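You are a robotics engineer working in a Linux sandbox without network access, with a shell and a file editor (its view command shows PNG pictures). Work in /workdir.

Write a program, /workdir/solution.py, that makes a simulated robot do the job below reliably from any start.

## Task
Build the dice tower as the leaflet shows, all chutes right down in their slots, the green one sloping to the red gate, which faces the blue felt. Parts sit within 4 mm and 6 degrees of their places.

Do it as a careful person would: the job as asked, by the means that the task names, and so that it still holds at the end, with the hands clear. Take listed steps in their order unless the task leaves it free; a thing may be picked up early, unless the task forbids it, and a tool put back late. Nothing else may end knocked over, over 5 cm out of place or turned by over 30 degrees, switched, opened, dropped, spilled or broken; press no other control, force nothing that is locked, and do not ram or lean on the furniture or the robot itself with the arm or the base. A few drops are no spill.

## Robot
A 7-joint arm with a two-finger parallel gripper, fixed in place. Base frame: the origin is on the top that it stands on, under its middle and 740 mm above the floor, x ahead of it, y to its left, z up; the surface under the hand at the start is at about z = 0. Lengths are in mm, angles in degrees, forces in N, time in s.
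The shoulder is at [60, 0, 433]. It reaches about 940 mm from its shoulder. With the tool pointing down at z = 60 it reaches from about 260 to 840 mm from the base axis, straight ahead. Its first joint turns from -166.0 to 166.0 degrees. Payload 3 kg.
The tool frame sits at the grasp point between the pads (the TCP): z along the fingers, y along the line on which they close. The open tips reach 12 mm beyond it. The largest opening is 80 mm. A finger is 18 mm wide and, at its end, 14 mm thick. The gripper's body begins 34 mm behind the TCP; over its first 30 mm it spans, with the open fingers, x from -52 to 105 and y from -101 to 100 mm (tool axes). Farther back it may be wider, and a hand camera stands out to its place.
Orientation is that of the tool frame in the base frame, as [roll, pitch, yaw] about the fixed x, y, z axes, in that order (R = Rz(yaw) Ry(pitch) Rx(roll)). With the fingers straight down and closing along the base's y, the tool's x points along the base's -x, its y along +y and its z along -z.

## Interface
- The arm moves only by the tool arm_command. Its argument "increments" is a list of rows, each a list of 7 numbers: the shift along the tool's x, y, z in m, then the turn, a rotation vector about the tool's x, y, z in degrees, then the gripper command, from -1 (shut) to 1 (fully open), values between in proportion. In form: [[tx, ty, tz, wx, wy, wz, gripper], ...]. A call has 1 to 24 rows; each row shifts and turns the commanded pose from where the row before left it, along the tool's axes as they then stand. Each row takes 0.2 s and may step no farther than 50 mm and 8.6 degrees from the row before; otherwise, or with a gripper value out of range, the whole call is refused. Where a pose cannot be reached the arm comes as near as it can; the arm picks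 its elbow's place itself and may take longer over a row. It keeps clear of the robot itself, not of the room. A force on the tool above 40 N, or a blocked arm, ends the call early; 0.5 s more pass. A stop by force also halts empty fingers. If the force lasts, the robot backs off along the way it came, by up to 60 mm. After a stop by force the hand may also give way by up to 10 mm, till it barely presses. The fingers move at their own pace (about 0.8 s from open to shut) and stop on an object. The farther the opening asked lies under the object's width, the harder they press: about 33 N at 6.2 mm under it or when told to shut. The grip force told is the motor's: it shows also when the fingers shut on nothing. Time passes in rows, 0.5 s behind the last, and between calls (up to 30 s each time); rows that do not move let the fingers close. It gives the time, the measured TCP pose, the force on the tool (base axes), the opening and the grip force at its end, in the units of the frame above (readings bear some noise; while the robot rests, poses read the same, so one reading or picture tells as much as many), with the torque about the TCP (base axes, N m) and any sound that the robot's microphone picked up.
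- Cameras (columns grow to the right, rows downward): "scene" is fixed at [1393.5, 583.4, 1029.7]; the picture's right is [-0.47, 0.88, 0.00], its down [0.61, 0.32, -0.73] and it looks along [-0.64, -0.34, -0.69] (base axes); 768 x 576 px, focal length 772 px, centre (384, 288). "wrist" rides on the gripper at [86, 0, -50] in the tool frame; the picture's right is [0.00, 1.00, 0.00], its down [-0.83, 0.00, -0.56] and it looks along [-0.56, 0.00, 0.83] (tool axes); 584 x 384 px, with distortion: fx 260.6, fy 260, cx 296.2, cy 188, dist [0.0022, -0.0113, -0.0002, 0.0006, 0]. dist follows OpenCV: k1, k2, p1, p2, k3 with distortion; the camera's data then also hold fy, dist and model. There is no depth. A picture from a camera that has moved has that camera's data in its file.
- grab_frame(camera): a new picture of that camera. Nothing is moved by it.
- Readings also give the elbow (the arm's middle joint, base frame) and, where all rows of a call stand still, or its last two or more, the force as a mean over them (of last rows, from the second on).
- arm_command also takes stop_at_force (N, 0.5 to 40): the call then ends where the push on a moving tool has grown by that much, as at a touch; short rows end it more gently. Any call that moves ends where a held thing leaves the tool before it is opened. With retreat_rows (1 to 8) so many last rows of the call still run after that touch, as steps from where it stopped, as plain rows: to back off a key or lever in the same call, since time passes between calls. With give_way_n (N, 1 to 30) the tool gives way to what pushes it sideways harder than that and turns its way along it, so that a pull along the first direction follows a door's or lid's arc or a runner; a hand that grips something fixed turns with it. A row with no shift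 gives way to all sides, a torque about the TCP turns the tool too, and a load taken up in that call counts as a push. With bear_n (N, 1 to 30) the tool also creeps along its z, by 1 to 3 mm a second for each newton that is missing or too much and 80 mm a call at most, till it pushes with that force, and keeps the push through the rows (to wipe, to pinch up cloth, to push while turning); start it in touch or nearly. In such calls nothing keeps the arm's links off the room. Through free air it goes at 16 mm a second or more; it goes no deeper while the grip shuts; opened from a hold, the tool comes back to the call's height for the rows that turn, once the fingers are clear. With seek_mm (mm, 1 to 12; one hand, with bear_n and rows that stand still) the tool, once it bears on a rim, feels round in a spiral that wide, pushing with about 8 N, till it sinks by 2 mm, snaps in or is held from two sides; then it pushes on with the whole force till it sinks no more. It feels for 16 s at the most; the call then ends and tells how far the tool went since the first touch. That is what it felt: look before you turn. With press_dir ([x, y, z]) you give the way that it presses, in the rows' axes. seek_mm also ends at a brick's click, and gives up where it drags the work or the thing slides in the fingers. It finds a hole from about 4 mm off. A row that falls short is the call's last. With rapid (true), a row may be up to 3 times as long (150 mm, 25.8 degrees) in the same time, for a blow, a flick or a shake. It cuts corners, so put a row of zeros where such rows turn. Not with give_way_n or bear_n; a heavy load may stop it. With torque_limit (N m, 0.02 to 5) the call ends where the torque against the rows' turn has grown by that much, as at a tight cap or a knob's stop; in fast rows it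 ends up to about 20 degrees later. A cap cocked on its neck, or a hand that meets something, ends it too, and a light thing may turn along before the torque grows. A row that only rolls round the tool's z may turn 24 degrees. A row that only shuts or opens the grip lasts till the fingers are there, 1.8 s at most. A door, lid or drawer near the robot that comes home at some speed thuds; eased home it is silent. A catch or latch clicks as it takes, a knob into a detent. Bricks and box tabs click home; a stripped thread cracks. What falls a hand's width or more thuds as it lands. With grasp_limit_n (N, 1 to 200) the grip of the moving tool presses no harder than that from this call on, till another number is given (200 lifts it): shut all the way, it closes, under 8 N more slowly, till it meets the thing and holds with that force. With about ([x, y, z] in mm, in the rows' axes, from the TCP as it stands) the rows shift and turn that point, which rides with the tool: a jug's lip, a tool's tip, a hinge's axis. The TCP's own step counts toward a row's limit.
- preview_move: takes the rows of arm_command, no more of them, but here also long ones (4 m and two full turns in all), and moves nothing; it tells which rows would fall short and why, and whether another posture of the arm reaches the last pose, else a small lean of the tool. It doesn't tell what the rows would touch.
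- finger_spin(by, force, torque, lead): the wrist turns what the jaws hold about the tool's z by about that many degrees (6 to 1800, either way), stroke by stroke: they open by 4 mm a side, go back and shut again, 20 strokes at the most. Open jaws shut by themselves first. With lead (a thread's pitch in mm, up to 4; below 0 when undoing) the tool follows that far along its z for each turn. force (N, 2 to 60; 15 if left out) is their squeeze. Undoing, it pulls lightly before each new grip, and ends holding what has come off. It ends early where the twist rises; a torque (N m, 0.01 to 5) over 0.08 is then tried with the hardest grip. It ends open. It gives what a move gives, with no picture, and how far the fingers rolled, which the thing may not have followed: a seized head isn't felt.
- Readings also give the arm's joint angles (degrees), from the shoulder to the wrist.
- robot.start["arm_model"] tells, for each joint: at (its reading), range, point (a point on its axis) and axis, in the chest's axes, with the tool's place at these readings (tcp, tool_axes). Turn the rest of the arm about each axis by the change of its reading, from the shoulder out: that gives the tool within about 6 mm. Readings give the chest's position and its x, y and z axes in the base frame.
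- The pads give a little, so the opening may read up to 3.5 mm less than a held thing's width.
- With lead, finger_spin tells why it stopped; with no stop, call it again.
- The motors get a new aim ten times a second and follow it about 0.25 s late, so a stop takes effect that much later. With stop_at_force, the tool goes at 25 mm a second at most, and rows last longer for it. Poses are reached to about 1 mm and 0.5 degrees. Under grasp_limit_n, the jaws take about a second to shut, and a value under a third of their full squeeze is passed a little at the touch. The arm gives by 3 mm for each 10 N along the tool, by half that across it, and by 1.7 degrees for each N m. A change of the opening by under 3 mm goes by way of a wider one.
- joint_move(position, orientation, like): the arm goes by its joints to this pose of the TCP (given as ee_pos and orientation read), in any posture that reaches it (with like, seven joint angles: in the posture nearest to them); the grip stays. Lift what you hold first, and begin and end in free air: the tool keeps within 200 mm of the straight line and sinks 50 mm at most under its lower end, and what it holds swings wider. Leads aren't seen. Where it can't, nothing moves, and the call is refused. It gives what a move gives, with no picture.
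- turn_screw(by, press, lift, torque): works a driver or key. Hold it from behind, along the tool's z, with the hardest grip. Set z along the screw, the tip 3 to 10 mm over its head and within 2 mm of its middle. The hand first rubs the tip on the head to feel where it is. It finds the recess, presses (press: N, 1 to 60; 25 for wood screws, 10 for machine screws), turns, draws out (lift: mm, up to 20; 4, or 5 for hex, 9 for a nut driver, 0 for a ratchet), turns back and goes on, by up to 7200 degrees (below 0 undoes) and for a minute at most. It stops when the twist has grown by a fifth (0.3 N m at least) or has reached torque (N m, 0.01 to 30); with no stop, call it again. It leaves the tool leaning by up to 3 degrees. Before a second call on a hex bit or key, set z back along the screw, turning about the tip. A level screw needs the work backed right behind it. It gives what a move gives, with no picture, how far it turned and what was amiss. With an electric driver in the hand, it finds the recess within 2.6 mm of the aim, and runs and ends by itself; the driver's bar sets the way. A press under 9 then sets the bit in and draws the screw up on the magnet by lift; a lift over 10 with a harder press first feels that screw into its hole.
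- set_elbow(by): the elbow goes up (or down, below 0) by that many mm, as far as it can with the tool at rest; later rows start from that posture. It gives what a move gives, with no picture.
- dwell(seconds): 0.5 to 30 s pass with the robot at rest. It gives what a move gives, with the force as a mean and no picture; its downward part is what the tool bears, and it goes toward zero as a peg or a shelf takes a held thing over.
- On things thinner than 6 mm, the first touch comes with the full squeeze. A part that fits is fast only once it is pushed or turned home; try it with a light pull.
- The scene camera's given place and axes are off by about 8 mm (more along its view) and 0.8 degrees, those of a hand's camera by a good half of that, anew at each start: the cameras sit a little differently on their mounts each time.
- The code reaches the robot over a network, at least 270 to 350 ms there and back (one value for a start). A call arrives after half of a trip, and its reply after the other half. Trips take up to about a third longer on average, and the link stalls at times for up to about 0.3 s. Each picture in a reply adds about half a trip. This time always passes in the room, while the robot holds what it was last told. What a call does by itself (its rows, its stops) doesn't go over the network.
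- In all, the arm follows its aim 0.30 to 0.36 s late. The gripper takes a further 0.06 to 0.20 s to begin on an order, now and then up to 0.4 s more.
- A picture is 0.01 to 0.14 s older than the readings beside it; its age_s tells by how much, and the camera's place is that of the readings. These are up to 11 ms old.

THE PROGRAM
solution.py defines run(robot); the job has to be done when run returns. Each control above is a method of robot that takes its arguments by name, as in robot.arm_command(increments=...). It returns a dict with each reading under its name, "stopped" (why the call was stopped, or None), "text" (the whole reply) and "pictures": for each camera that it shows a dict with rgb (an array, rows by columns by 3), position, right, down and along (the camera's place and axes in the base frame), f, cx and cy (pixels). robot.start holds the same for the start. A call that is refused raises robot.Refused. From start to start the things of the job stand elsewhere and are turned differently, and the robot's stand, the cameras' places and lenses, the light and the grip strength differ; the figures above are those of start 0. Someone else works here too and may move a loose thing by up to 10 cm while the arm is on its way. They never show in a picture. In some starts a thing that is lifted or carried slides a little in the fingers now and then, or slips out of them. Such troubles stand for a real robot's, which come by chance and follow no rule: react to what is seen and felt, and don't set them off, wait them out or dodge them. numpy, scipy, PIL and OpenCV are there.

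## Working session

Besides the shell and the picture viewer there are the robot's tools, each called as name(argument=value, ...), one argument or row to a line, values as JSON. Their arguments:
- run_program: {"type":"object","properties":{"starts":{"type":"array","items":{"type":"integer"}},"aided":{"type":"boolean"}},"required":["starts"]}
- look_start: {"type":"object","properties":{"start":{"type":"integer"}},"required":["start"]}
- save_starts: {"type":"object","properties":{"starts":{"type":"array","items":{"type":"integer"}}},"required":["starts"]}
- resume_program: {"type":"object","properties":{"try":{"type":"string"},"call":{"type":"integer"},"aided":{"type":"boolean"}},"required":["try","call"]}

Start 0 reads:
time: 0.0
ee_pos: [256.1, 386.8, 364.0]
orientation: [-180.0, 0.0, 180.0]
ft_force: [1.4, -0.8, -0.9]
wrist_torque: [-0.01, -0.01, 0.02]
grip_width: 80.0
gripper_force: 0.1
joint angles: [61.6, -14.4, 1.5, 145.3, 0.5, 49.2, 62.7]
elbow: [59.0, 4.1, 759.4]
chest position: [-0.2, 0.2, 432.9]
chest axes: [[1.0, 0.0002, 0.0], [-0.0002, 1.0, 0.0], [0.0, 0.0, 1.0]]
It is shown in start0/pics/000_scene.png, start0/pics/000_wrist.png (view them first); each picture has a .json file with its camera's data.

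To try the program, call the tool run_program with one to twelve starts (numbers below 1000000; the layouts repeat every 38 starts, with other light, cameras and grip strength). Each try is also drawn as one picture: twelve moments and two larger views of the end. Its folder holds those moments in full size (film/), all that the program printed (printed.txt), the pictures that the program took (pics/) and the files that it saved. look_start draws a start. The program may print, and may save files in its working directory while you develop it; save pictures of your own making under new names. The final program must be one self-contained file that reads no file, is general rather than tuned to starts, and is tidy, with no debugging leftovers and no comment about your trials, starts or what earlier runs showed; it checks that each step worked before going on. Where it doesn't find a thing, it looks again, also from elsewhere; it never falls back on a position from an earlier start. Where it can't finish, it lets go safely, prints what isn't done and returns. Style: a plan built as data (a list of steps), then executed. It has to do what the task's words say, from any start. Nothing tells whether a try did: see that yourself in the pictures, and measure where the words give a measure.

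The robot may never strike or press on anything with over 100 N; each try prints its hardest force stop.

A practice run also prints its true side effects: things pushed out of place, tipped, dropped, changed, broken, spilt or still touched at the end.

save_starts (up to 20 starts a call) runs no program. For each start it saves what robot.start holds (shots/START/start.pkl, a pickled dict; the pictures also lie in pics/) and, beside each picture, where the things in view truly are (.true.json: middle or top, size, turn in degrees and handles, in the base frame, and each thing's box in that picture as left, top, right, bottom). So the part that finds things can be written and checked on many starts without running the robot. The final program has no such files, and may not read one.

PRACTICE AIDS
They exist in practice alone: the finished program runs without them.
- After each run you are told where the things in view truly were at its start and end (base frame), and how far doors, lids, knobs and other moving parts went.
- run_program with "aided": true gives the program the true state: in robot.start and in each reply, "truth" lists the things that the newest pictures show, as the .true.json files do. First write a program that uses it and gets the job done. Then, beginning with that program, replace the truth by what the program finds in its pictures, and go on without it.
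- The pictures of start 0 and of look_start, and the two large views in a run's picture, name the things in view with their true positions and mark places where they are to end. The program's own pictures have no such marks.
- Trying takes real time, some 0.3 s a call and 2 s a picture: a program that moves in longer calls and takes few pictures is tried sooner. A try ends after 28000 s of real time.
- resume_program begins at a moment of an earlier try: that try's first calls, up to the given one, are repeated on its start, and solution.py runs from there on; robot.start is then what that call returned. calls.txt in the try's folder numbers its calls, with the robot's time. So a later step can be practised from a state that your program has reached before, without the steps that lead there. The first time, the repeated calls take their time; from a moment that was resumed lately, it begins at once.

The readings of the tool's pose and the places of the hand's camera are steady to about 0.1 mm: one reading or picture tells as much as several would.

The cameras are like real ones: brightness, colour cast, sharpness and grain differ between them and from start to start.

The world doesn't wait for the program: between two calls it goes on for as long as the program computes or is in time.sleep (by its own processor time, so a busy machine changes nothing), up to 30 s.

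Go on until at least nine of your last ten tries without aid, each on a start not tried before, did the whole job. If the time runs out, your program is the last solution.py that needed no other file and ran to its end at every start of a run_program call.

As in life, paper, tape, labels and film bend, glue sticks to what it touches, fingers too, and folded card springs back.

```bash
cd /workdir; ls -laR . | head -50; cat start0/pics/*.json; nproc; free -g; python3 -V
```

```text
.:
total 16
drwxr-xr-x  4 agent agent 4096 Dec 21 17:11 .
drwxr-xr-x 22 root  root  4096 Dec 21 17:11 ..
drwxr-xr-x  2 agent agent 4096 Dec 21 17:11 pics
drwxr-xr-x  3 agent agent 4096 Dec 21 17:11 start0

./pics:
total 8
drwxr-xr-x 2 agent agent 4096 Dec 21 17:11 .
drwxr-xr-x 4 agent agent 4096 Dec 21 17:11 ..

./start0:
total 12
drwxr-xr-x 3 agent agent 4096 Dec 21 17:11 .
drwxr-xr-x 4 agent agent 4096 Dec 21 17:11 ..
drwxr-xr-x 2 agent agent 4096 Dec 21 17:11 pics

./start0/pics:
total 900
drwxr-xr-x 2 agent agent   4096 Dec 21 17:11 .
drwxr-xr-x 3 agent agent   4096 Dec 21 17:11 ..
-rw-r--r-- 1 agent agent    196 Jan  1  1970 000_scene.json
-rw-r--r-- 1 agent agent 616538 Jan  1  1970 000_scene.png
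-rw-r--r-- 1 agent agent    269 Jan  1  1970 000_wrist.json
-rw-r--r-- 1 agent agent 285126 Jan  1  1970 000_wrist.png
{"position": [1393.5, 583.4, 1029.7], "right": [-0.4701, 0.8826, 0.0], "down": [0.607, 0.3233, -0.7259], "along": [-0.6407, -0.3413, -0.6878], "f": 771.5, "cx": 384.0, "cy": 288.0, "age_s": 0.065}{"position": [170.0, 385.9, 414.0], "right": [0.0003, 1.0, 0.0], "down": [0.8274, -0.0002, 0.5616], "along": [0.5616, -0.0001, -0.8274], "f": 260.6, "cx": 296.2, "cy": 188.0, "fy": 260.0, "dist": [0.0022, -0.0113, -0.0002, 0.0006, 0], "model": "radial", "age_s": 0.043}2
               total        used        free      shared  buff/cache   available
Mem:               3           0           3           0           0           3
Swap:              0           0           0
Python 3.13.15
```

View /workdir/start0/pics/000_scene.png

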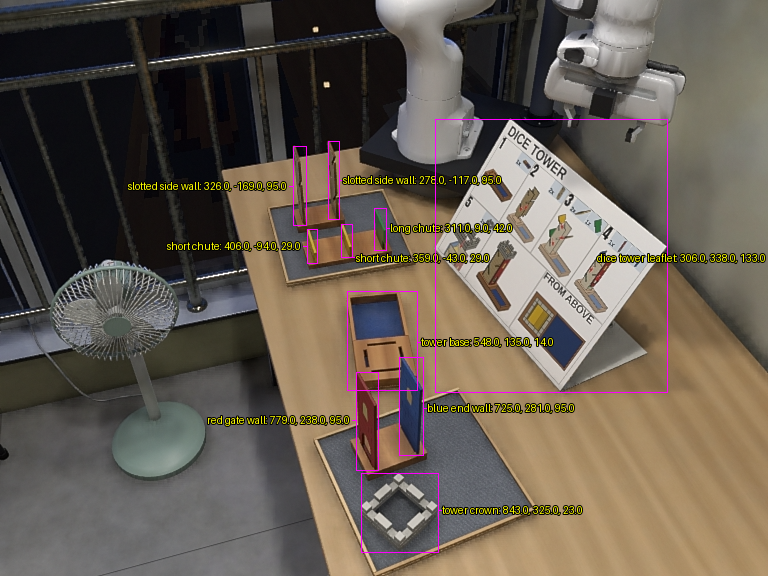

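View /workdir/start0/pics/000_wrist.png

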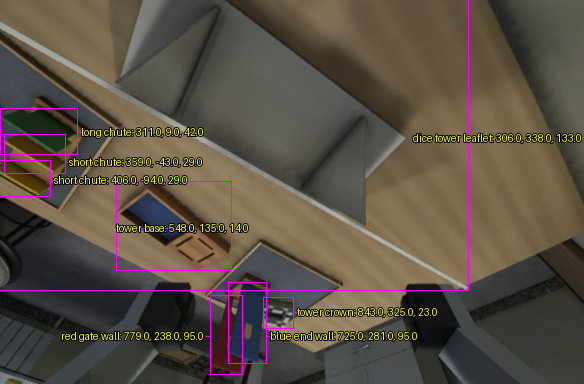

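save_starts(
  starts=[0,1,2,3,4,5,6,7,8,9,10,11,12,13,14,15,16,17,18,19],
)

```text
shots/0: start.pkl, pics/000_scene.true.json, pics/000_wrist.true.json
shots/1: start.pkl, pics/000_scene.true.json, pics/000_wrist.true.json
shots/2: start.pkl, pics/000_scene.true.json, pics/000_wrist.true.json
shots/3: start.pkl, pics/000_scene.true.json, pics/000_wrist.true.json
shots/4: start.pkl, pics/000_scene.true.json, pics/000_wrist.true.json
shots/5: start.pkl, pics/000_scene.true.json, pics/000_wrist.true.json
shots/6: start.pkl, pics/000_scene.true.json, pics/000_wrist.true.json
shots/7: start.pkl, pics/000_scene.true.json, pics/000_wrist.true.json
shots/8: start.pkl, pics/000_scene.true.json, pics/000_wrist.true.json
shots/9: start.pkl, pics/000_scene.true.json, pics/000_wrist.true.json
shots/10: start.pkl, pics/000_scene.true.json, pics/000_wrist.true.json
shots/11: start.pkl, pics/000_scene.true.json, pics/000_wrist.true.json
shots/12: start.pkl, pics/000_scene.true.json, pics/000_wrist.true.json
shots/13: start.pkl, pics/000_scene.true.json, pics/000_wrist.true.json
shots/14: start.pkl, pics/000_scene.true.json, pics/000_wrist.true.json
shots/15: start.pkl, pics/000_scene.true.json, pics/000_wrist.true.json
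shots/16: start.pkl, pics/000_scene.true.json, pics/000_wrist.true.json
shots/17: start.pkl, pics/000_scene.true.json, pics/000_wrist.true.json
shots/18: start.pkl, pics/000_scene.true.json, pics/000_wrist.true.json
shots/19: start.pkl, pics/000_scene.true.json, pics/000_wrist.true.json
```

look_start(
  start=1,
)

```text
time: 0.0
ee_pos: [405.9, 265.8, 261.2]
orientation: [-180.0, 0.0, -180.0]
ft_force: [-0.4, 0.6, 0.0]
wrist_torque: [0.0, 0.01, -0.03]
grip_width: 79.9
gripper_force: 0.1
joint angles: [36.0, -1.2, 1.5, 149.4, 0.1, 31.8, 37.5]
elbow: [117.9, 46.1, 748.8]
chest position: [-0.3, 0.1, 433.0]
chest axes: [[1.0, 0.0, 0.0], [0.0, 1.0, 0.0], [0.0, 0.0, 1.0]]
pictures: runs/002_start1/pics/000_scene.png, runs/002_start1/pics/000_wrist.png
```

save_starts(
  starts=[20,21,22,23,24,25,26,27,28,29,30,31,32,33,34,35,36,37],
)

```text
shots/20: start.pkl, pics/000_scene.true.json, pics/000_wrist.true.json
shots/21: start.pkl, pics/000_scene.true.json, pics/000_wrist.true.json
shots/22: start.pkl, pics/000_scene.true.json, pics/000_wrist.true.json
shots/23: start.pkl, pics/000_scene.true.json, pics/000_wrist.true.json
shots/24: start.pkl, pics/000_scene.true.json, pics/000_wrist.true.json
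shots/25: start.pkl, pics/000_scene.true.json, pics/000_wrist.true.json
shots/26: start.pkl, pics/000_scene.true.json, pics/000_wrist.true.json
shots/27: start.pkl, pics/000_scene.true.json, pics/000_wrist.true.json
shots/28: start.pkl, pics/000_scene.true.json, pics/000_wrist.true.json
shots/29: start.pkl, pics/000_scene.true.json, pics/000_wrist.true.json
shots/30: start.pkl, pics/000_scene.true.json, pics/000_wrist.true.json
shots/31: start.pkl, pics/000_scene.true.json, pics/000_wrist.true.json
shots/32: start.pkl, pics/000_scene.true.json, pics/000_wrist.true.json
shots/33: start.pkl, pics/000_scene.true.json, pics/000_wrist.true.json
shots/34: start.pkl, pics/000_scene.true.json, pics/000_wrist.true.json
shots/35: start.pkl, pics/000_scene.true.json, pics/000_wrist.true.json
shots/36: start.pkl, pics/000_scene.true.json, pics/000_wrist.true.json
shots/37: start.pkl, pics/000_scene.true.json, pics/000_wrist.true.json
```

```bash
cd /workdir; cat shots/0/pics/000_scene.true.json; echo; ls -R shots/0 runs; python3 -c "
import pickle
s=pickle.load(open('shots/0/start.pkl','rb'))
for k,v in s.items():
    if k=='pictures':
        for c,p in v.items():
            print(c,{a:(b if a!='rgb' else b.shape) for a,b in p.items()})
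    else: print(k,repr(v))
"; pip list 2>/dev/null
```

```text
{"time_s": 0.0, "things": [{"name": "tower base", "centre": [548.0, 135.0, 14.0], "size": [210.0, 100.0, 28.0], "yaw": -145.0, "tilt": 0, "foot_top_z": [0.0, 28.0], "box": [347, 291, 417, 390]}, {"name": "long chute", "centre": [311.0, 9.0, 42.0], "size": [74.0, 5.0, 68.0], "yaw": 43.0, "tilt": 0, "foot_top_z": [8.0, 76.0], "box": [374, 208, 386, 250]}, {"name": "short chute", "centre": [359.0, -43.0, 29.0], "size": [74.0, 5.0, 41.0], "yaw": 43.0, "tilt": 0, "foot_top_z": [8.0, 49.0], "box": [341, 224, 352, 257]}, {"name": "short chute", "centre": [406.0, -94.0, 29.0], "size": [74.0, 5.0, 41.0], "yaw": 43.0, "tilt": 0, "foot_top_z": [8.0, 49.0], "box": [307, 229, 317, 263]}, {"name": "slotted side wall", "centre": [326.0, -169.0, 95.0], "size": [56.0, 5.0, 174.0], "yaw": 43.0, "tilt": 0, "foot_top_z": [8.0, 183.0], "box": [293, 146, 306, 225]}, {"name": "slotted side wall", "centre": [278.0, -117.0, 95.0], "size": [56.0, 5.0, 174.0], "yaw": -137.0, "tilt": 0, "foot_top_z": [8.0, 183.0], "box": [328, 141, 339, 219]}, {"name": "blue end wall", "centre": [725.0, 281.0, 95.0], "size": [66.0, 5.0, 174.0], "yaw": 52.0, "tilt": 0, "foot_top_z": [8.0, 183.0], "box": [399, 357, 423, 455]}, {"name": "red gate wall", "centre": [779.0, 238.0, 95.0], "size": [66.0, 5.0, 174.0], "yaw": 52.0, "tilt": 0, "foot_top_z": [8.0, 183.0], "box": [356, 372, 378, 470]}, {"name": "tower crown", "centre": [843.0, 325.0, 23.0], "size": [78.0, 78.0, 30.0], "yaw": 73.0, "tilt": 0, "foot_top_z": [8.0, 38.0], "box": [361, 473, 438, 552]}, {"name": "dice tower leaflet", "centre": [306.0, 338.0, 133.0], "size": [420.0, 193.0, 265.0], "yaw": 55.0, "tilt": 0, "foot_top_z": [0.0, 265.0], "box": [435, 119, 667, 392]}]}
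runs:
002_start1

runs/002_start1:
pics

runs/002_start1/pics:
000_scene.json
000_scene.png
000_wrist.json
000_wrist.png

shots/0:
pics
start.pkl

shots/0/pics:
000_scene.json
000_scene.png
000_scene.true.json
000_wrist.json
000_wrist.png
000_wrist.true.json
stopped None
text 'time: 0.0\nee_pos: [256.1, 386.8, 364.0]\norientation: [-180.0, 0.0, 180.0]\nft_force: [1.4, -0.8, -0.9]\nwrist_torque: [-0.01, -0.01, 0.02]\ngrip_width: 80.0\ngripper_force: 0.1\njoint angles: [61.6, -14.4, 1.5, 145.3, 0.5, 49.2, 62.7]\nelbow: [59.0, 4.1, 759.4]\nchest position: [-0.2, 0.2, 432.9]\nchest axes: [[1.0, 0.0002, 0.0], [-0.0002, 1.0, 0.0], [0.0, 0.0, 1.0]]'
time 0.0
ee_pos [256.1, 386.8, 364.0]
orientation [-180.0, 0.0, 180.0]
ft_force [1.4, -0.8, -0.9]
wrist_torque [-0.01, -0.01, 0.02]
grip_width 80.0
gripper_force 0.1
joint angles [61.6, -14.4, 1.5, 145.3, 0.5, 49.2, 62.7]
elbow [59.0, 4.1, 759.4]
chest position [-0.2, 0.2, 432.9]
chest axes [[1.0, 0.0002, 0.0], [-0.0002, 1.0, 0.0], [0.0, 0.0, 1.0]]
scene {'position': array([1393.5,  583.4, 1029.7]), 'right': array([-0.4701,  0.8826,  0.    ]), 'down': array([ 0.607 ,  0.3233, -0.7259]), 'along': array([-0.6407, -0.3413, -0.6878]), 'f': 771.5, 'cx': 384.0, 'cy': 288.0, 'age_s': 0.065, 'rgb': (576, 768, 3)}
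wrist {'position': array([170. , 385.9, 414. ]), 'right': array([3.e-04, 1.e+00, 0.e+00]), 'down': array([ 8.274e-01, -2.000e-04,  5.616e-01]), 'along': array([ 5.616e-01, -1.000e-04, -8.274e-01]), 'f': 260.6, 'cx': 296.2, 'cy': 188.0, 'fy': 260.0, 'dist': array([ 0.0022, -0.0113, -0.0002,  0.0006,  0.    ]), 'model': 'radial', 'age_s': 0.043, 'rgb': (384, 584, 3)}
arm_model {'at': [61.57, -14.43, 1.54, 145.25, 0.52, 49.18, 62.71], 'range': [[-164.0, 164.0], [-99.0, 99.0], [-164.0, 164.0], [6.0, 174.0], [-164.0, 164.0], [-33.0, 179.0], [-209.0, 119.0]], 'point': [[60.0, 0.0, 0.0], [60.0, 0.0, 0.0], [22.5, -69.2, 306.1], [58.6, 2.1, 326.6], [215.8, 308.6, 138.0], [215.8, 308.6, 138.0], [256.1, 386.8, 31.0]], 'axis': [[0.0, 0.0, 1.0], [-0.8794, 0.476, 0.0], [-0.1186, -0.2191, 0.9685], [-0.8915, 0.453, -0.0067], [0.3467, 0.6726, -0.6538], [-0.8888, 0.4582, 0.0001], [-0.0002, -0.0001, -1.0]], 'slides': [False, False, False, False, False, False, False], 'tcp': [256.1, 386.8, -69.0], 'tool_axes': [[-1.0, -0.0003, 0.0002], [-0.0003, 1.0, -0.0001], [-0.0002, -0.0001, -1.0]]}
```

View /workdir/runs/002_start1/pics/000_scene.png

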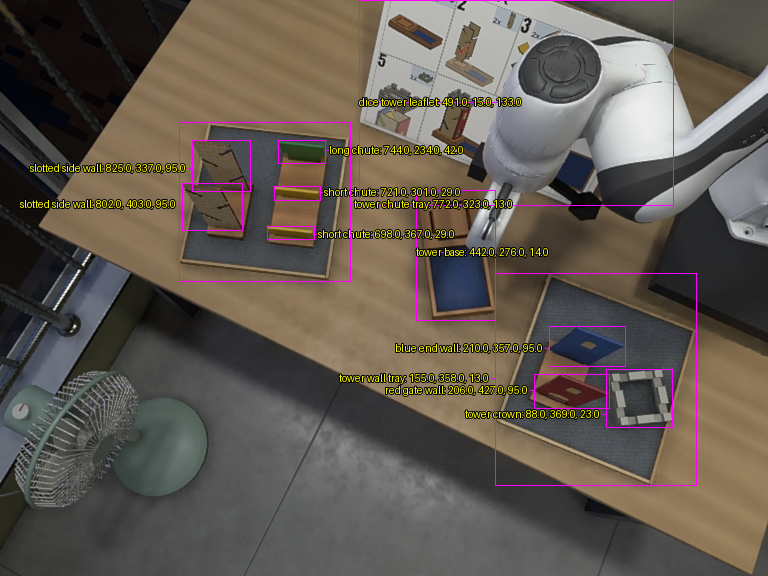

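```bash
cd /workdir; mkdir -p v; cat > mont.py <<'E'
import pickle,cv2,numpy as np,json
for k in range(0,38,6):
    ims=[]
    for s in range(k,k+6):
        if s>37: ims.append(np.zeros((576,768,3),np.uint8)); continue
        d=pickle.load(open(f'shots/{s}/start.pkl','rb'))
        im=d['pictures']['scene']['rgb'][:,:,::-1].copy()
        cv2.putText(im,str(s),(10,40),0,1.4,(0,255,255),2)
        ims.append(im)
    m=np.vstack([np.hstack(ims[:3]),np.hstack(ims[3:])])
    cv2.imwrite(f'v/m{k}.jpg',cv2.resize(m,None,fx=.8,fy=.8,interpolation=cv2.INTER_AREA))
for s in range(38):
    d=pickle.load(open(f'shots/{s}/start.pkl','rb'))
    T={}
    for c in('scene','wrist'):
        L=json.load(open(f'shots/{s}/pics/000_{c}.true.json'))['things']
        for t in L: T[(t['name'],tuple(t['centre']))]=t
    p=d['pictures']['scene']
    print(s,'ee',np.round(d['ee_pos']).astype(int).tolist(),'cam',np.round(p['position']).astype(int).tolist(),p['f'], ' | '.join(f"{n.replace('tower','').replace('wall','').replace('chute','').replace('slotted','').replace(' ','')[:5]} {c[0]:.0f},{c[1]:.0f},{t['yaw']:.0f}" for (n,c),t in T.items() if 'tray' not in n))
E
python3 mont.py
```

```text
0 ee [256, 387, 364] cam [1394, 583, 1030] 771.5 base 548,135,-145 | long 311,9,43 | short 359,-43,43 | short 406,-94,43 | side 326,-169,43 | side 278,-117,-137 | bluee 725,281,52 | redga 779,238,52 | crown 843,325,73 | dicel 306,338,55
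1 ee [406, 266, 261] cam [399, 655, 1052] 660.4 base 442,276,122 | long 744,234,-161 | short 721,301,-161 | short 698,367,-161 | side 802,403,-161 | side 825,337,19 | bluee 210,357,-176 | redga 206,427,-176 | crown 88,369,121 | dicel 491,15,-178
2 ee [451, 296, 304] cam [967, -69, 1373] 791.3 base 530,179,31 | long 396,9,43 | short 443,-42,43 | short 491,-94,43 | side 410,-168,43 | side 362,-117,-137 | bluee 806,325,63 | redga 868,292,63 | crown 671,74,20 | dicel 365,363,46
3 ee [351, -335, 273] cam [690, -664, 1352] 725.6 base 381,-416,180 | long 128,-307,0 | short 129,-377,0 | short 129,-447,0 | side 19,-448,0 | side 19,-378,-180 | bluee 632,-415,11 | redga 645,-484,11 | crown 743,-380,-79 | dicel 399,-57,19
4 ee [485, 8, 362] cam [1028, -119, 1354] 791.3 base 510,169,-13 | long 346,33,34 | short 385,-25,34 | short 424,-84,34 | side 332,-145,34 | side 293,-87,-146 | bluee 717,329,53 | redga 773,287,53 | crown 785,400,-53
5 ee [506, 240, 320] cam [797, 68, 1063] 568.4 base 514,76,-67 | long 256,-45,55 | short 313,-85,55 | short 371,-124,55 | side 308,-215,55 | side 250,-175,-125 | bluee 682,332,22 | redga 708,267,22 | crown 662,391,-147 | dicel 306,343,42
6 ee [434, 332, 284] cam [370, 860, 1393] 791.3 base 403,378,-97 | long 663,323,154 | short 693,386,154 | short 723,449,154 | side 822,402,154 | side 792,339,-26 | bluee 148,411,-172 | redga 139,480,-172 | crown 46,364,-172 | dicel 390,65,178
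7 ee [398, -334, 268] cam [704, -613, 1428] 791.3 base 252,-450,85 | long 250,-720,103 | short 319,-704,103 | short 387,-689,103 | side 411,-796,103 | side 343,-812,-77 | bluee 323,-212,93 | redga 393,-208,93 | crown 334,-89,13
8 ee [475, 97, 289] cam [356, 668, 1056] 651.9 base 518,337,-71 | long 751,239,-167 | short 736,307,-167 | short 720,375,-167 | side 827,400,-167 | side 843,332,13 | bluee 213,360,-167 | redga 198,428,-167 | crown 96,359,-155 | dicel 454,33,-179
9 ee [485, 16, 318] cam [1190, 329, 807] 767.1 base 588,192,-77 | long 330,83,40 | short 375,30,40 | short 420,-23,40 | side 336,-95,40 | side 291,-41,-140 | bluee 701,389,47 | redga 752,342,47 | crown 670,459,151
10 ee [466, 310, 319] cam [770, -144, 1084] 608.5 base 503,157,-89 | long 329,-29,43 | short 376,-80,43 | short 424,-132,43 | side 343,-206,43 | side 296,-155,-137 | bluee 706,324,50 | redga 760,279,50 | crown 663,384,63 | dicel 309,374,29
11 ee [150, -450, 347] cam [583, -618, 1073] 652.1 base 434,-339,-129 | long 184,-293,11 | short 197,-362,11 | short 211,-430,11 | side 103,-451,11 | side 89,-383,-169 | bluee 755,-358,-7 | redga 746,-428,-7 | crown 612,-481,177
12 ee [490, 69, 350] cam [593, 571, 1104] 533.5 base 446,357,11 | long 757,238,-155 | short 727,302,-155 | short 698,365,-155 | side 798,411,-155 | side 827,348,25 | bluee 186,317,-172 | redga 177,386,-172 | crown 74,334,-149 | dicel 460,20,174
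13 ee [282, 385, 340] cam [559, 574, 1110] 672.4 base 439,334,63 | long 737,238,-173 | short 728,308,-173 | short 719,377,-173 | side 828,391,-173 | side 837,322,7 | bluee 201,332,175 | redga 207,402,175 | crown 89,366,-173
14 ee [310, 374, 310] cam [428, 659, 1109] 640.5 base 443,380,122 | long 741,243,-171 | short 730,312,-171 | short 719,381,-171 | side 827,399,-171 | side 839,330,9 | bluee 208,333,-173 | redga 200,402,-173 | crown 106,316,-152
15 ee [441, 344, 366] cam [926, 88, 1064] 625.2 base 557,173,-86 | long 303,17,41 | short 349,-35,41 | short 395,-88,41 | side 312,-160,41 | side 266,-108,-139 | bluee 700,338,55 | redga 757,298,55 | crown 798,396,14 | dicel 288,374,41
16 ee [481, 64, 303] cam [662, -140, 1376] 791.3 base 445,299,84 | short 356,71,38 | short 399,16,38 | side 312,-51,38 | side 269,4,-142 | bluee 688,439,39 | redga 732,385,39 | crown 643,233,-44
17 ee [517, -132, 262] cam [944, 162, 1022] 622.4 base 547,115,83 | long 304,29,43 | short 352,-22,43 | short 400,-73,43 | side 320,-148,43 | side 272,-98,-137 | bluee 749,315,63 | redga 812,283,63 | crown 778,436,-97
18 ee [324, 329, 291] cam [779, 17, 1049] 632.7 base 529,232,143 | long 293,119,55 | short 351,78,55 | short 408,38,55 | side 344,-52,55 | side 287,-12,-125 | bluee 681,422,60 | redga 742,387,60 | crown 630,465,134 | dicel 288,489,32
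19 ee [489, 97, 335] cam [1216, 149, 856] 589.6 base 637,121,154 | long 345,-8,40 | short 389,-62,40 | short 434,-116,40 | side 350,-186,40 | side 305,-132,-140 | bluee 757,250,42 | redga 803,198,42 | crown 848,314,67 | dicel 325,318,45
20 ee [139, -501, 318] cam [591, -548, 1020] 532.4 base 422,-399,71 | long 183,-301,4 | short 188,-371,4 | short 193,-441,4 | side 83,-449,4 | side 78,-379,-176 | bluee 695,-380,8 | redga 704,-449,8 | crown 668,-312,7
21 ee [45, 499, 300] cam [340, 717, 1080] 651.5 base 395,352,96 | long 622,283,-176 | short 616,353,-176 | short 611,423,-176 | side 721,431,-176 | side 726,361,4 | bluee 102,327,177 | redga 106,397,177 | crown 6,373,-10
22 ee [468, -128, 313] cam [800, 114, 1072] 561.6 base 556,104,0 | long 337,-17,37 | short 379,-74,37 | short 421,-130,37 | side 290,-139,-143 | bluee 733,328,46 | redga 783,279,46 | crown 760,429,138
23 ee [161, 451, 318] cam [698, 608, 1016] 534.1 base 504,278,102 | long 683,267,170 | short 695,337,170 | short 706,406,170 | side 815,387,170 | side 803,318,-10 | bluee 229,315,172 | redga 239,384,172 | crown 100,320,171
24 ee [315, 291, 329] cam [762, -90, 1061] 647.9 base 564,113,120 | long 336,-7,50 | short 390,-52,50 | short 443,-97,50 | side 372,-182,50 | side 319,-136,-130 | bluee 726,327,43 | redga 774,276,43 | crown 824,373,73 | dicel 307,333,54
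25 ee [302, 447, 288] cam [281, 799, 1377] 791.3 base 548,292,-91 | long 737,266,-172 | short 728,335,-172 | short 718,405,-172 | side 827,419,-172 | side 837,350,8 | bluee 204,339,-167 | redga 189,407,-167 | crown 73,379,160
26 ee [545, 28, 360] cam [1262, 114, 818] 658.9 base 487,158,-95 | long 293,23,53 | short 349,-19,53 | short 405,-61,53 | side 340,-149,53 | side 284,-107,-127 | bluee 714,323,38 | redga 757,267,38 | crown 764,443,-110
27 ee [479, 290, 292] cam [345, 869, 1375] 791.3 base 550,402,-91 | long 776,237,-155 | short 747,300,-155 | short 718,364,-155 | side 818,410,-155 | side 847,346,25 | bluee 234,342,-161 | redga 211,408,-161 | crown 87,362,-161 | dicel 440,11,175
28 ee [-43, 408, 314] cam [516, 699, 1038] 585.7 base 148,514,-68 | long 191,275,91 | short 261,276,91 | short 331,277,91 | side 333,167,91 | side 263,166,-89 | bluee 246,777,87 | redga 316,773,87 | crown 340,503,31 | dicel -88,515,87
29 ee [451, 9, 348] cam [882, -60, 1110] 633.4 base 533,64,-112 | long 308,-65,38 | short 351,-120,38 | short 394,-175,38 | side 307,-243,38 | side 264,-188,-142 | bluee 721,291,36 | redga 762,234,36 | crown 773,396,177 | dicel 325,306,36
30 ee [484, -30, 346] cam [353, 534, 1073] 516.9 base 464,426,1 | long 750,241,-174 | short 742,310,-174 | short 735,380,-174 | side 844,392,-174 | side 852,323,6 | bluee 228,320,177 | redga 232,390,177 | crown 115,352,-171 | dicel 474,21,-169
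31 ee [470, -21, 308] cam [-221, 535, 882] 545.4 base 481,261,-122 | long 694,199,-173 | short 685,269,-173 | short 677,338,-173 | side 786,352,-173 | side 795,283,7 | bluee 129,268,169 | redga 143,336,169 | crown 21,314,-179 | dicel 432,-39,178
32 ee [491, -250, 301] cam [1871, 239, 1294] 791.3 base 566,137,-52 | long 344,-1,40 | short 389,-55,40 | short 434,-109,40 | side 349,-179,40 | side 304,-125,-140 | bluee 717,322,58 | redga 776,285,58 | crown 780,436,147
33 ee [438, -208, 353] cam [698, -18, 1089] 653.3 base 467,178,-149 | long 315,39,43 | short 363,-12,43 | short 410,-63,43 | side 330,-138,43 | side 282,-87,-137 | bluee 752,368,36 | redga 792,311,36 | crown 766,463,-41
34 ee [503, 188, 352] cam [332, 662, 1014] 617.0 base 466,388,147 | long 756,232,-164 | short 738,299,-164 | short 719,367,-164 | side 825,397,-164 | side 844,329,16 | bluee 227,339,-170 | redga 215,408,-170 | crown 109,344,-158 | dicel 498,10,-169
35 ee [484, 282, 338] cam [534, 591, 1068] 580.6 base 279,421,90 | long 263,165,101 | short 332,178,101 | short 401,191,101 | side 421,83,101 | side 353,70,-79 | bluee 346,704,99 | redga 415,715,99 | crown 330,793,-86
36 ee [383, -195, 288] cam [781, -1, 1104] 653.9 base 517,200,-139 | long 322,7,30 | short 357,-54,30 | short 392,-114,30 | side 296,-169,30 | side 261,-109,-150 | bluee 713,327,40 | redga 758,273,40 | crown 759,428,14
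37 ee [473, 109, 316] cam [1188, 219, 883] 618.7 base 545,116,79 | long 334,-15,45 | short 383,-65,45 | short 432,-115,45 | side 354,-192,45 | side 305,-142,-135 | bluee 716,338,47 | redga 767,291,47 | crown 785,422,41 | dicel 310,335,49
```

View /workdir/v/m0.jpg

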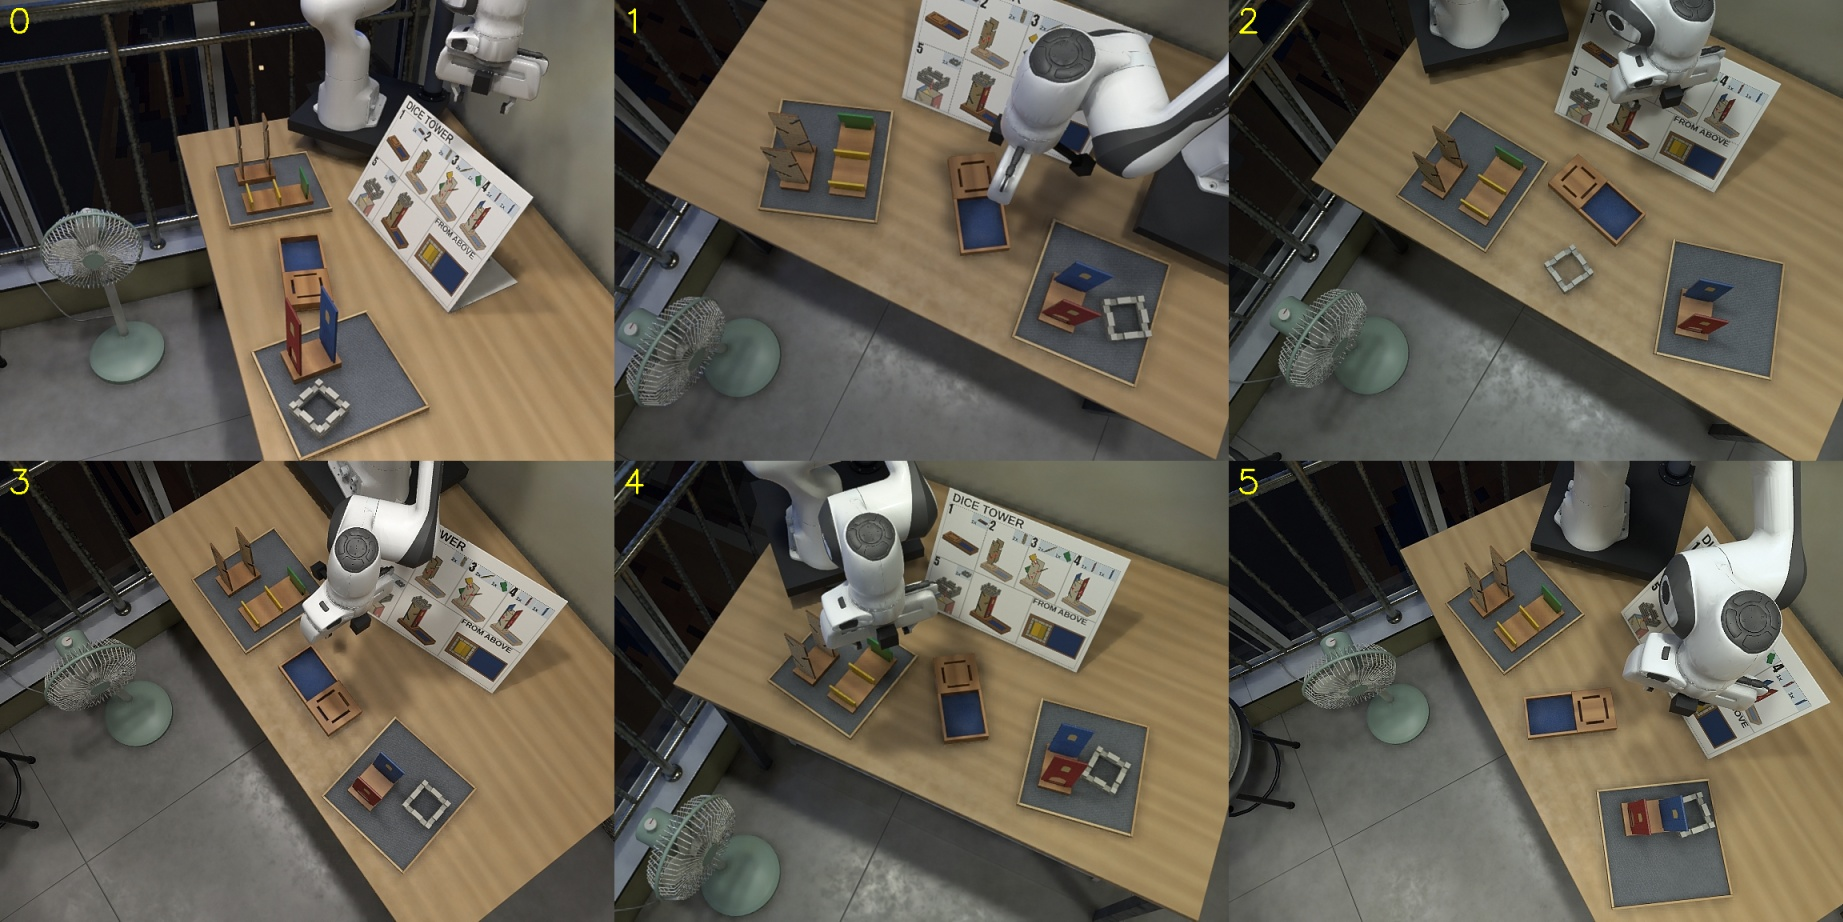

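View /workdir/v/m6.jpg

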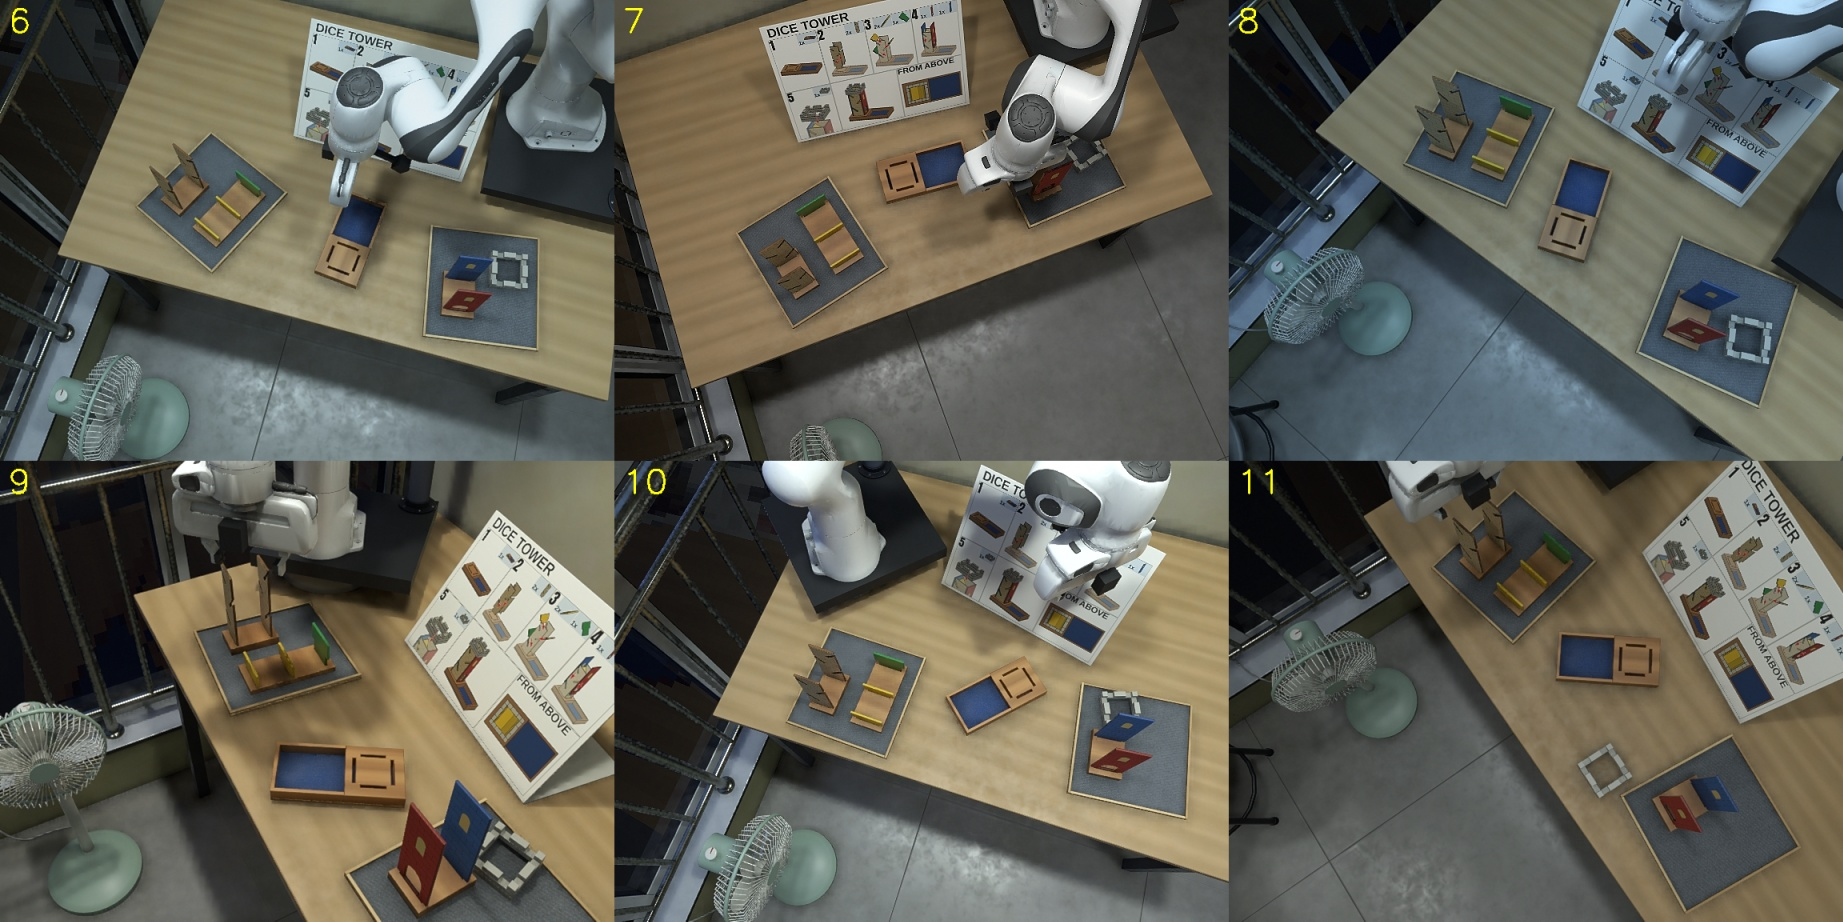

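```bash
cd /workdir; python3 -c "
import pickle,cv2,numpy as np
d=pickle.load(open('shots/0/start.pkl','rb'))
im=d['pictures']['scene']['rgb'][:,:,::-1]
cv2.imwrite('v/a.png',cv2.resize(im[110:400,430:680],None,fx=4,fy=4,interpolation=cv2.INTER_CUBIC))
ims=[]
for s in range(12,38):
    d=pickle.load(open(f'shots/{s}/start.pkl','rb'))
    im=d['pictures']['scene']['rgb'][:,:,::-1].copy()
    cv2.putText(im,str(s),(10,50),0,1.8,(0,255,255),3)
    ims.append(cv2.resize(im,(384,288),interpolation=cv2.INTER_AREA))
ims=ims[:25]
cv2.imwrite('v/b.jpg',np.vstack([np.hstack(ims[i:i+5]) for i in range(0,25,5)]))
"
```

```text
(no output)
```

View /workdir/v/b.jpg

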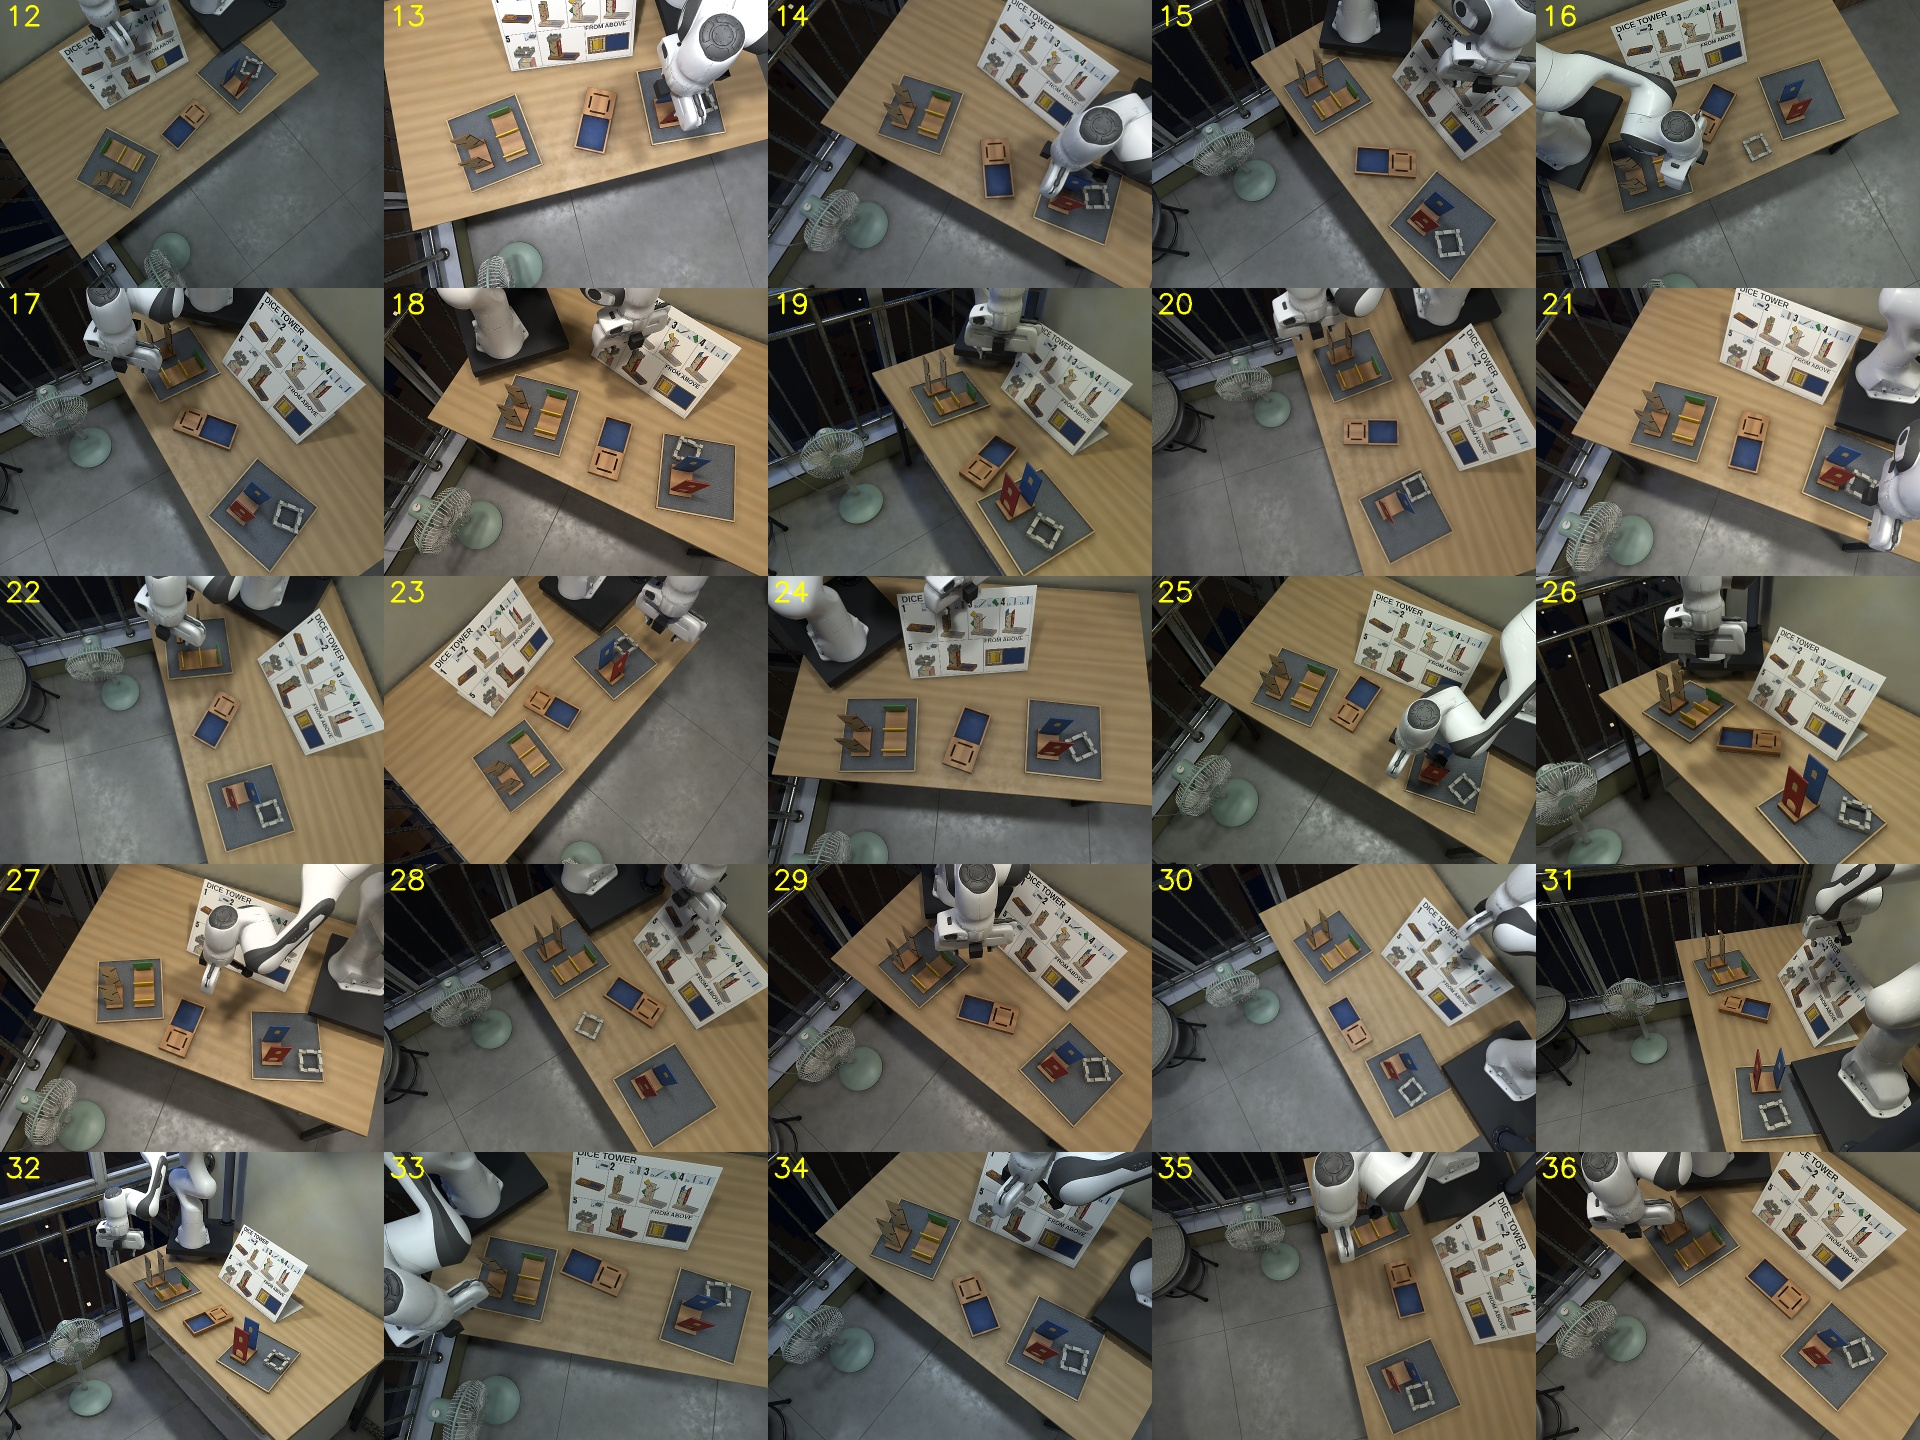

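```bash
cd /workdir; cat > lib0.py <<'E'
import numpy as np, pickle, time
from scipy.spatial.transform import Rotation as Rot
def Rz(a): return Rot.from_euler('z',a,degrees=True).as_matrix()
def Ry(a): return Rot.from_euler('y',a,degrees=True).as_matrix()
def Rx(a): return Rot.from_euler('x',a,degrees=True).as_matrix()
DOWN=np.diag([-1.,1,-1])
CAMP=np.array([86,0,-50.]); CAMR=np.array([[0,1,0],[-.8274,0,-.5616],[-.5616,0,.8274]]).T
def pose(r): return np.array(r['ee_pos'],float), Rot.from_euler('xyz',r['orientation'],degrees=True).as_matrix()
class Arm:
    def __init__(s,robot):
        s.r=robot; s.last=robot.start; s.p,s.R=pose(robot.start); s.g=1.; s.log=[]
    def rows(s,wps,mm=45,deg=8):
        p,R=s.p,s.R; rows=[]
        for (p1,R1) in wps:
            rv=Rot.from_matrix(R.T@R1).as_rotvec(degrees=True)
            n=max(1,int(np.ceil(max(np.linalg.norm(p1-p)/mm,np.linalg.norm(rv)/deg))))
            d=(p1-p)/n
            for i in range(n):
                rows.append([*(R.T@d/1000),*(rv/n),s.g]); R=R@Rot.from_rotvec(rv/n,degrees=True).as_matrix()
            p=p1
        return [[float(x) for x in r] for r in rows]
    def go(s,*wps,mm=45,deg=8,**kw):
        rows=s.rows(wps,mm,deg)
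        for i in range(0,len(rows),24):
            t=time.time()
            s.last=s.r.arm_command(increments=rows[i:i+24],**kw)
            if s.last['stopped']: print('STOP',s.last['stopped']); break
        s.p,s.R=pose(s.last)
        print('go',np.round(wps[-1][0],1),'err',np.round(s.p-wps[-1][0],2),np.round(Rot.from_matrix(s.R@wps[-1][1].T).as_rotvec(degrees=True),2),'F',s.last['ft_force'],'w',s.last['grip_width'],'q',s.last['joint angles'],list(s.last['pictures']),'t',s.last['time'])
        return s.last
    def jm(s,p,R,**kw):
        s.last=s.r.joint_move(position=[float(x) for x in p],orientation=[float(x) for x in Rot.from_matrix(R).as_euler('xyz',degrees=True)],**kw)
        s.p,s.R=pose(s.last)
        print('jm',np.round(p,1),'err',np.round(s.p-p,2),'q',s.last['joint angles'],'t',s.last['time'])
    def snap(s,name,cam='wrist'):
        r=s.r.grab_frame(camera=cam); r=dict(r); r['name']=name; s.log.append(r); return r
    def save(s): pickle.dump(s.log,open('log.pkl','wb'))
def look(target,az,el,dist,flip=False):
    a=np.array([np.cos(np.radians(az))*np.cos(np.radians(el)),np.sin(np.radians(az))*np.cos(np.radians(el)),-np.sin(np.radians(el))])
    r=np.array([np.sin(np.radians(az)),-np.cos(np.radians(az)),0])
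    if flip: r=-r
    d=np.cross(a,r)
    Rc=np.array([r,d,a]).T
    R=Rc@CAMR.T
    R=Rot.from_matrix(R).as_matrix()
    return np.array(target)-dist*a-R@CAMP,R
E
cat lib0.py > solution.py; cat >> solution.py <<'E'
def run(robot):
    A=Arm(robot)
    print(robot.start['truth'])
    T={t['name']:t for t in robot.start['truth']} if isinstance(robot.start['truth'],list) else None
    lc=np.array([307,333,133.]); yaw=54
    ex=Rz(yaw)[:,0]; ey=Rz(yaw)[:,1]
    A.go((A.p+[0,0,80],A.R))
    print(A.last['text'])
    first=True
    for u,h in [(-110,60),(0,60),(110,60),(110,-50),(-110,-50)]:
        tgt=lc+ex*u+ey*(-25+h*.5)+[0,0,h]
        p,R=look(tgt,yaw+90,50,160,flip=True)
        if first: A.go((p*[1,1,0]+[0,0,400],R)); first=False
        A.go((p,R)); A.snap('leaf')
    A.go((A.p*[1,1,0]+[0,0,400],A.R))
    A.save()
E
python3 - <<'E'
import sys; sys.path.insert(0,'/workdir')
from lib0 import *
for f in (0,1):
  p,R=look([0,0,0],144,50,160,f); print(p,R)
E
```

```text
[ 63.27083356 -45.96895137  26.18806058] [[-2.20730298e-01  5.87785252e-01 -7.78322962e-01]
 [ 1.60369949e-01  8.09016994e-01  5.65484732e-01]
 [ 9.62060089e-01  2.22044605e-16 -2.72837653e-01]]
[ 9.87784926 -7.17667757 81.56641943] [[ 8.04827901e-01 -5.87785252e-01 -8.22225451e-02]
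 [-5.84741698e-01 -8.09016994e-01  5.97381758e-02]
 [-1.01632655e-01 -1.76941795e-16 -9.94821996e-01]]
```

```bash
cd /workdir; cat lib0.py > solution.py; cat >> solution.py <<'E'
def run(robot):
    A=Arm(robot)
    print(robot.start['truth'])
    lc=np.array([307,333,133.]); yaw=54
    ex=Rz(yaw)[:,0]; ey=Rz(yaw)[:,1]
    A.go((A.p+[0,0,80],A.R))
    print(A.last['text'])
    first=True
    for u,h in [(-90,50),(40,50),(130,50),(110,-50),(-90,-50)]:
        tgt=lc+ex*u+ey*(-29+h*.5)+[0,0,h]
        p,R=look(tgt,yaw+90,40,150,flip=True)
        if first: A.go((p*[1,1,0]+[0,0,400],R)); first=False
        A.go((p,R)); A.snap('leaf')
    A.go((A.p*[1,1,0]+[0,0,400],A.R))
    A.save()
E
```

```text
(no output)
```

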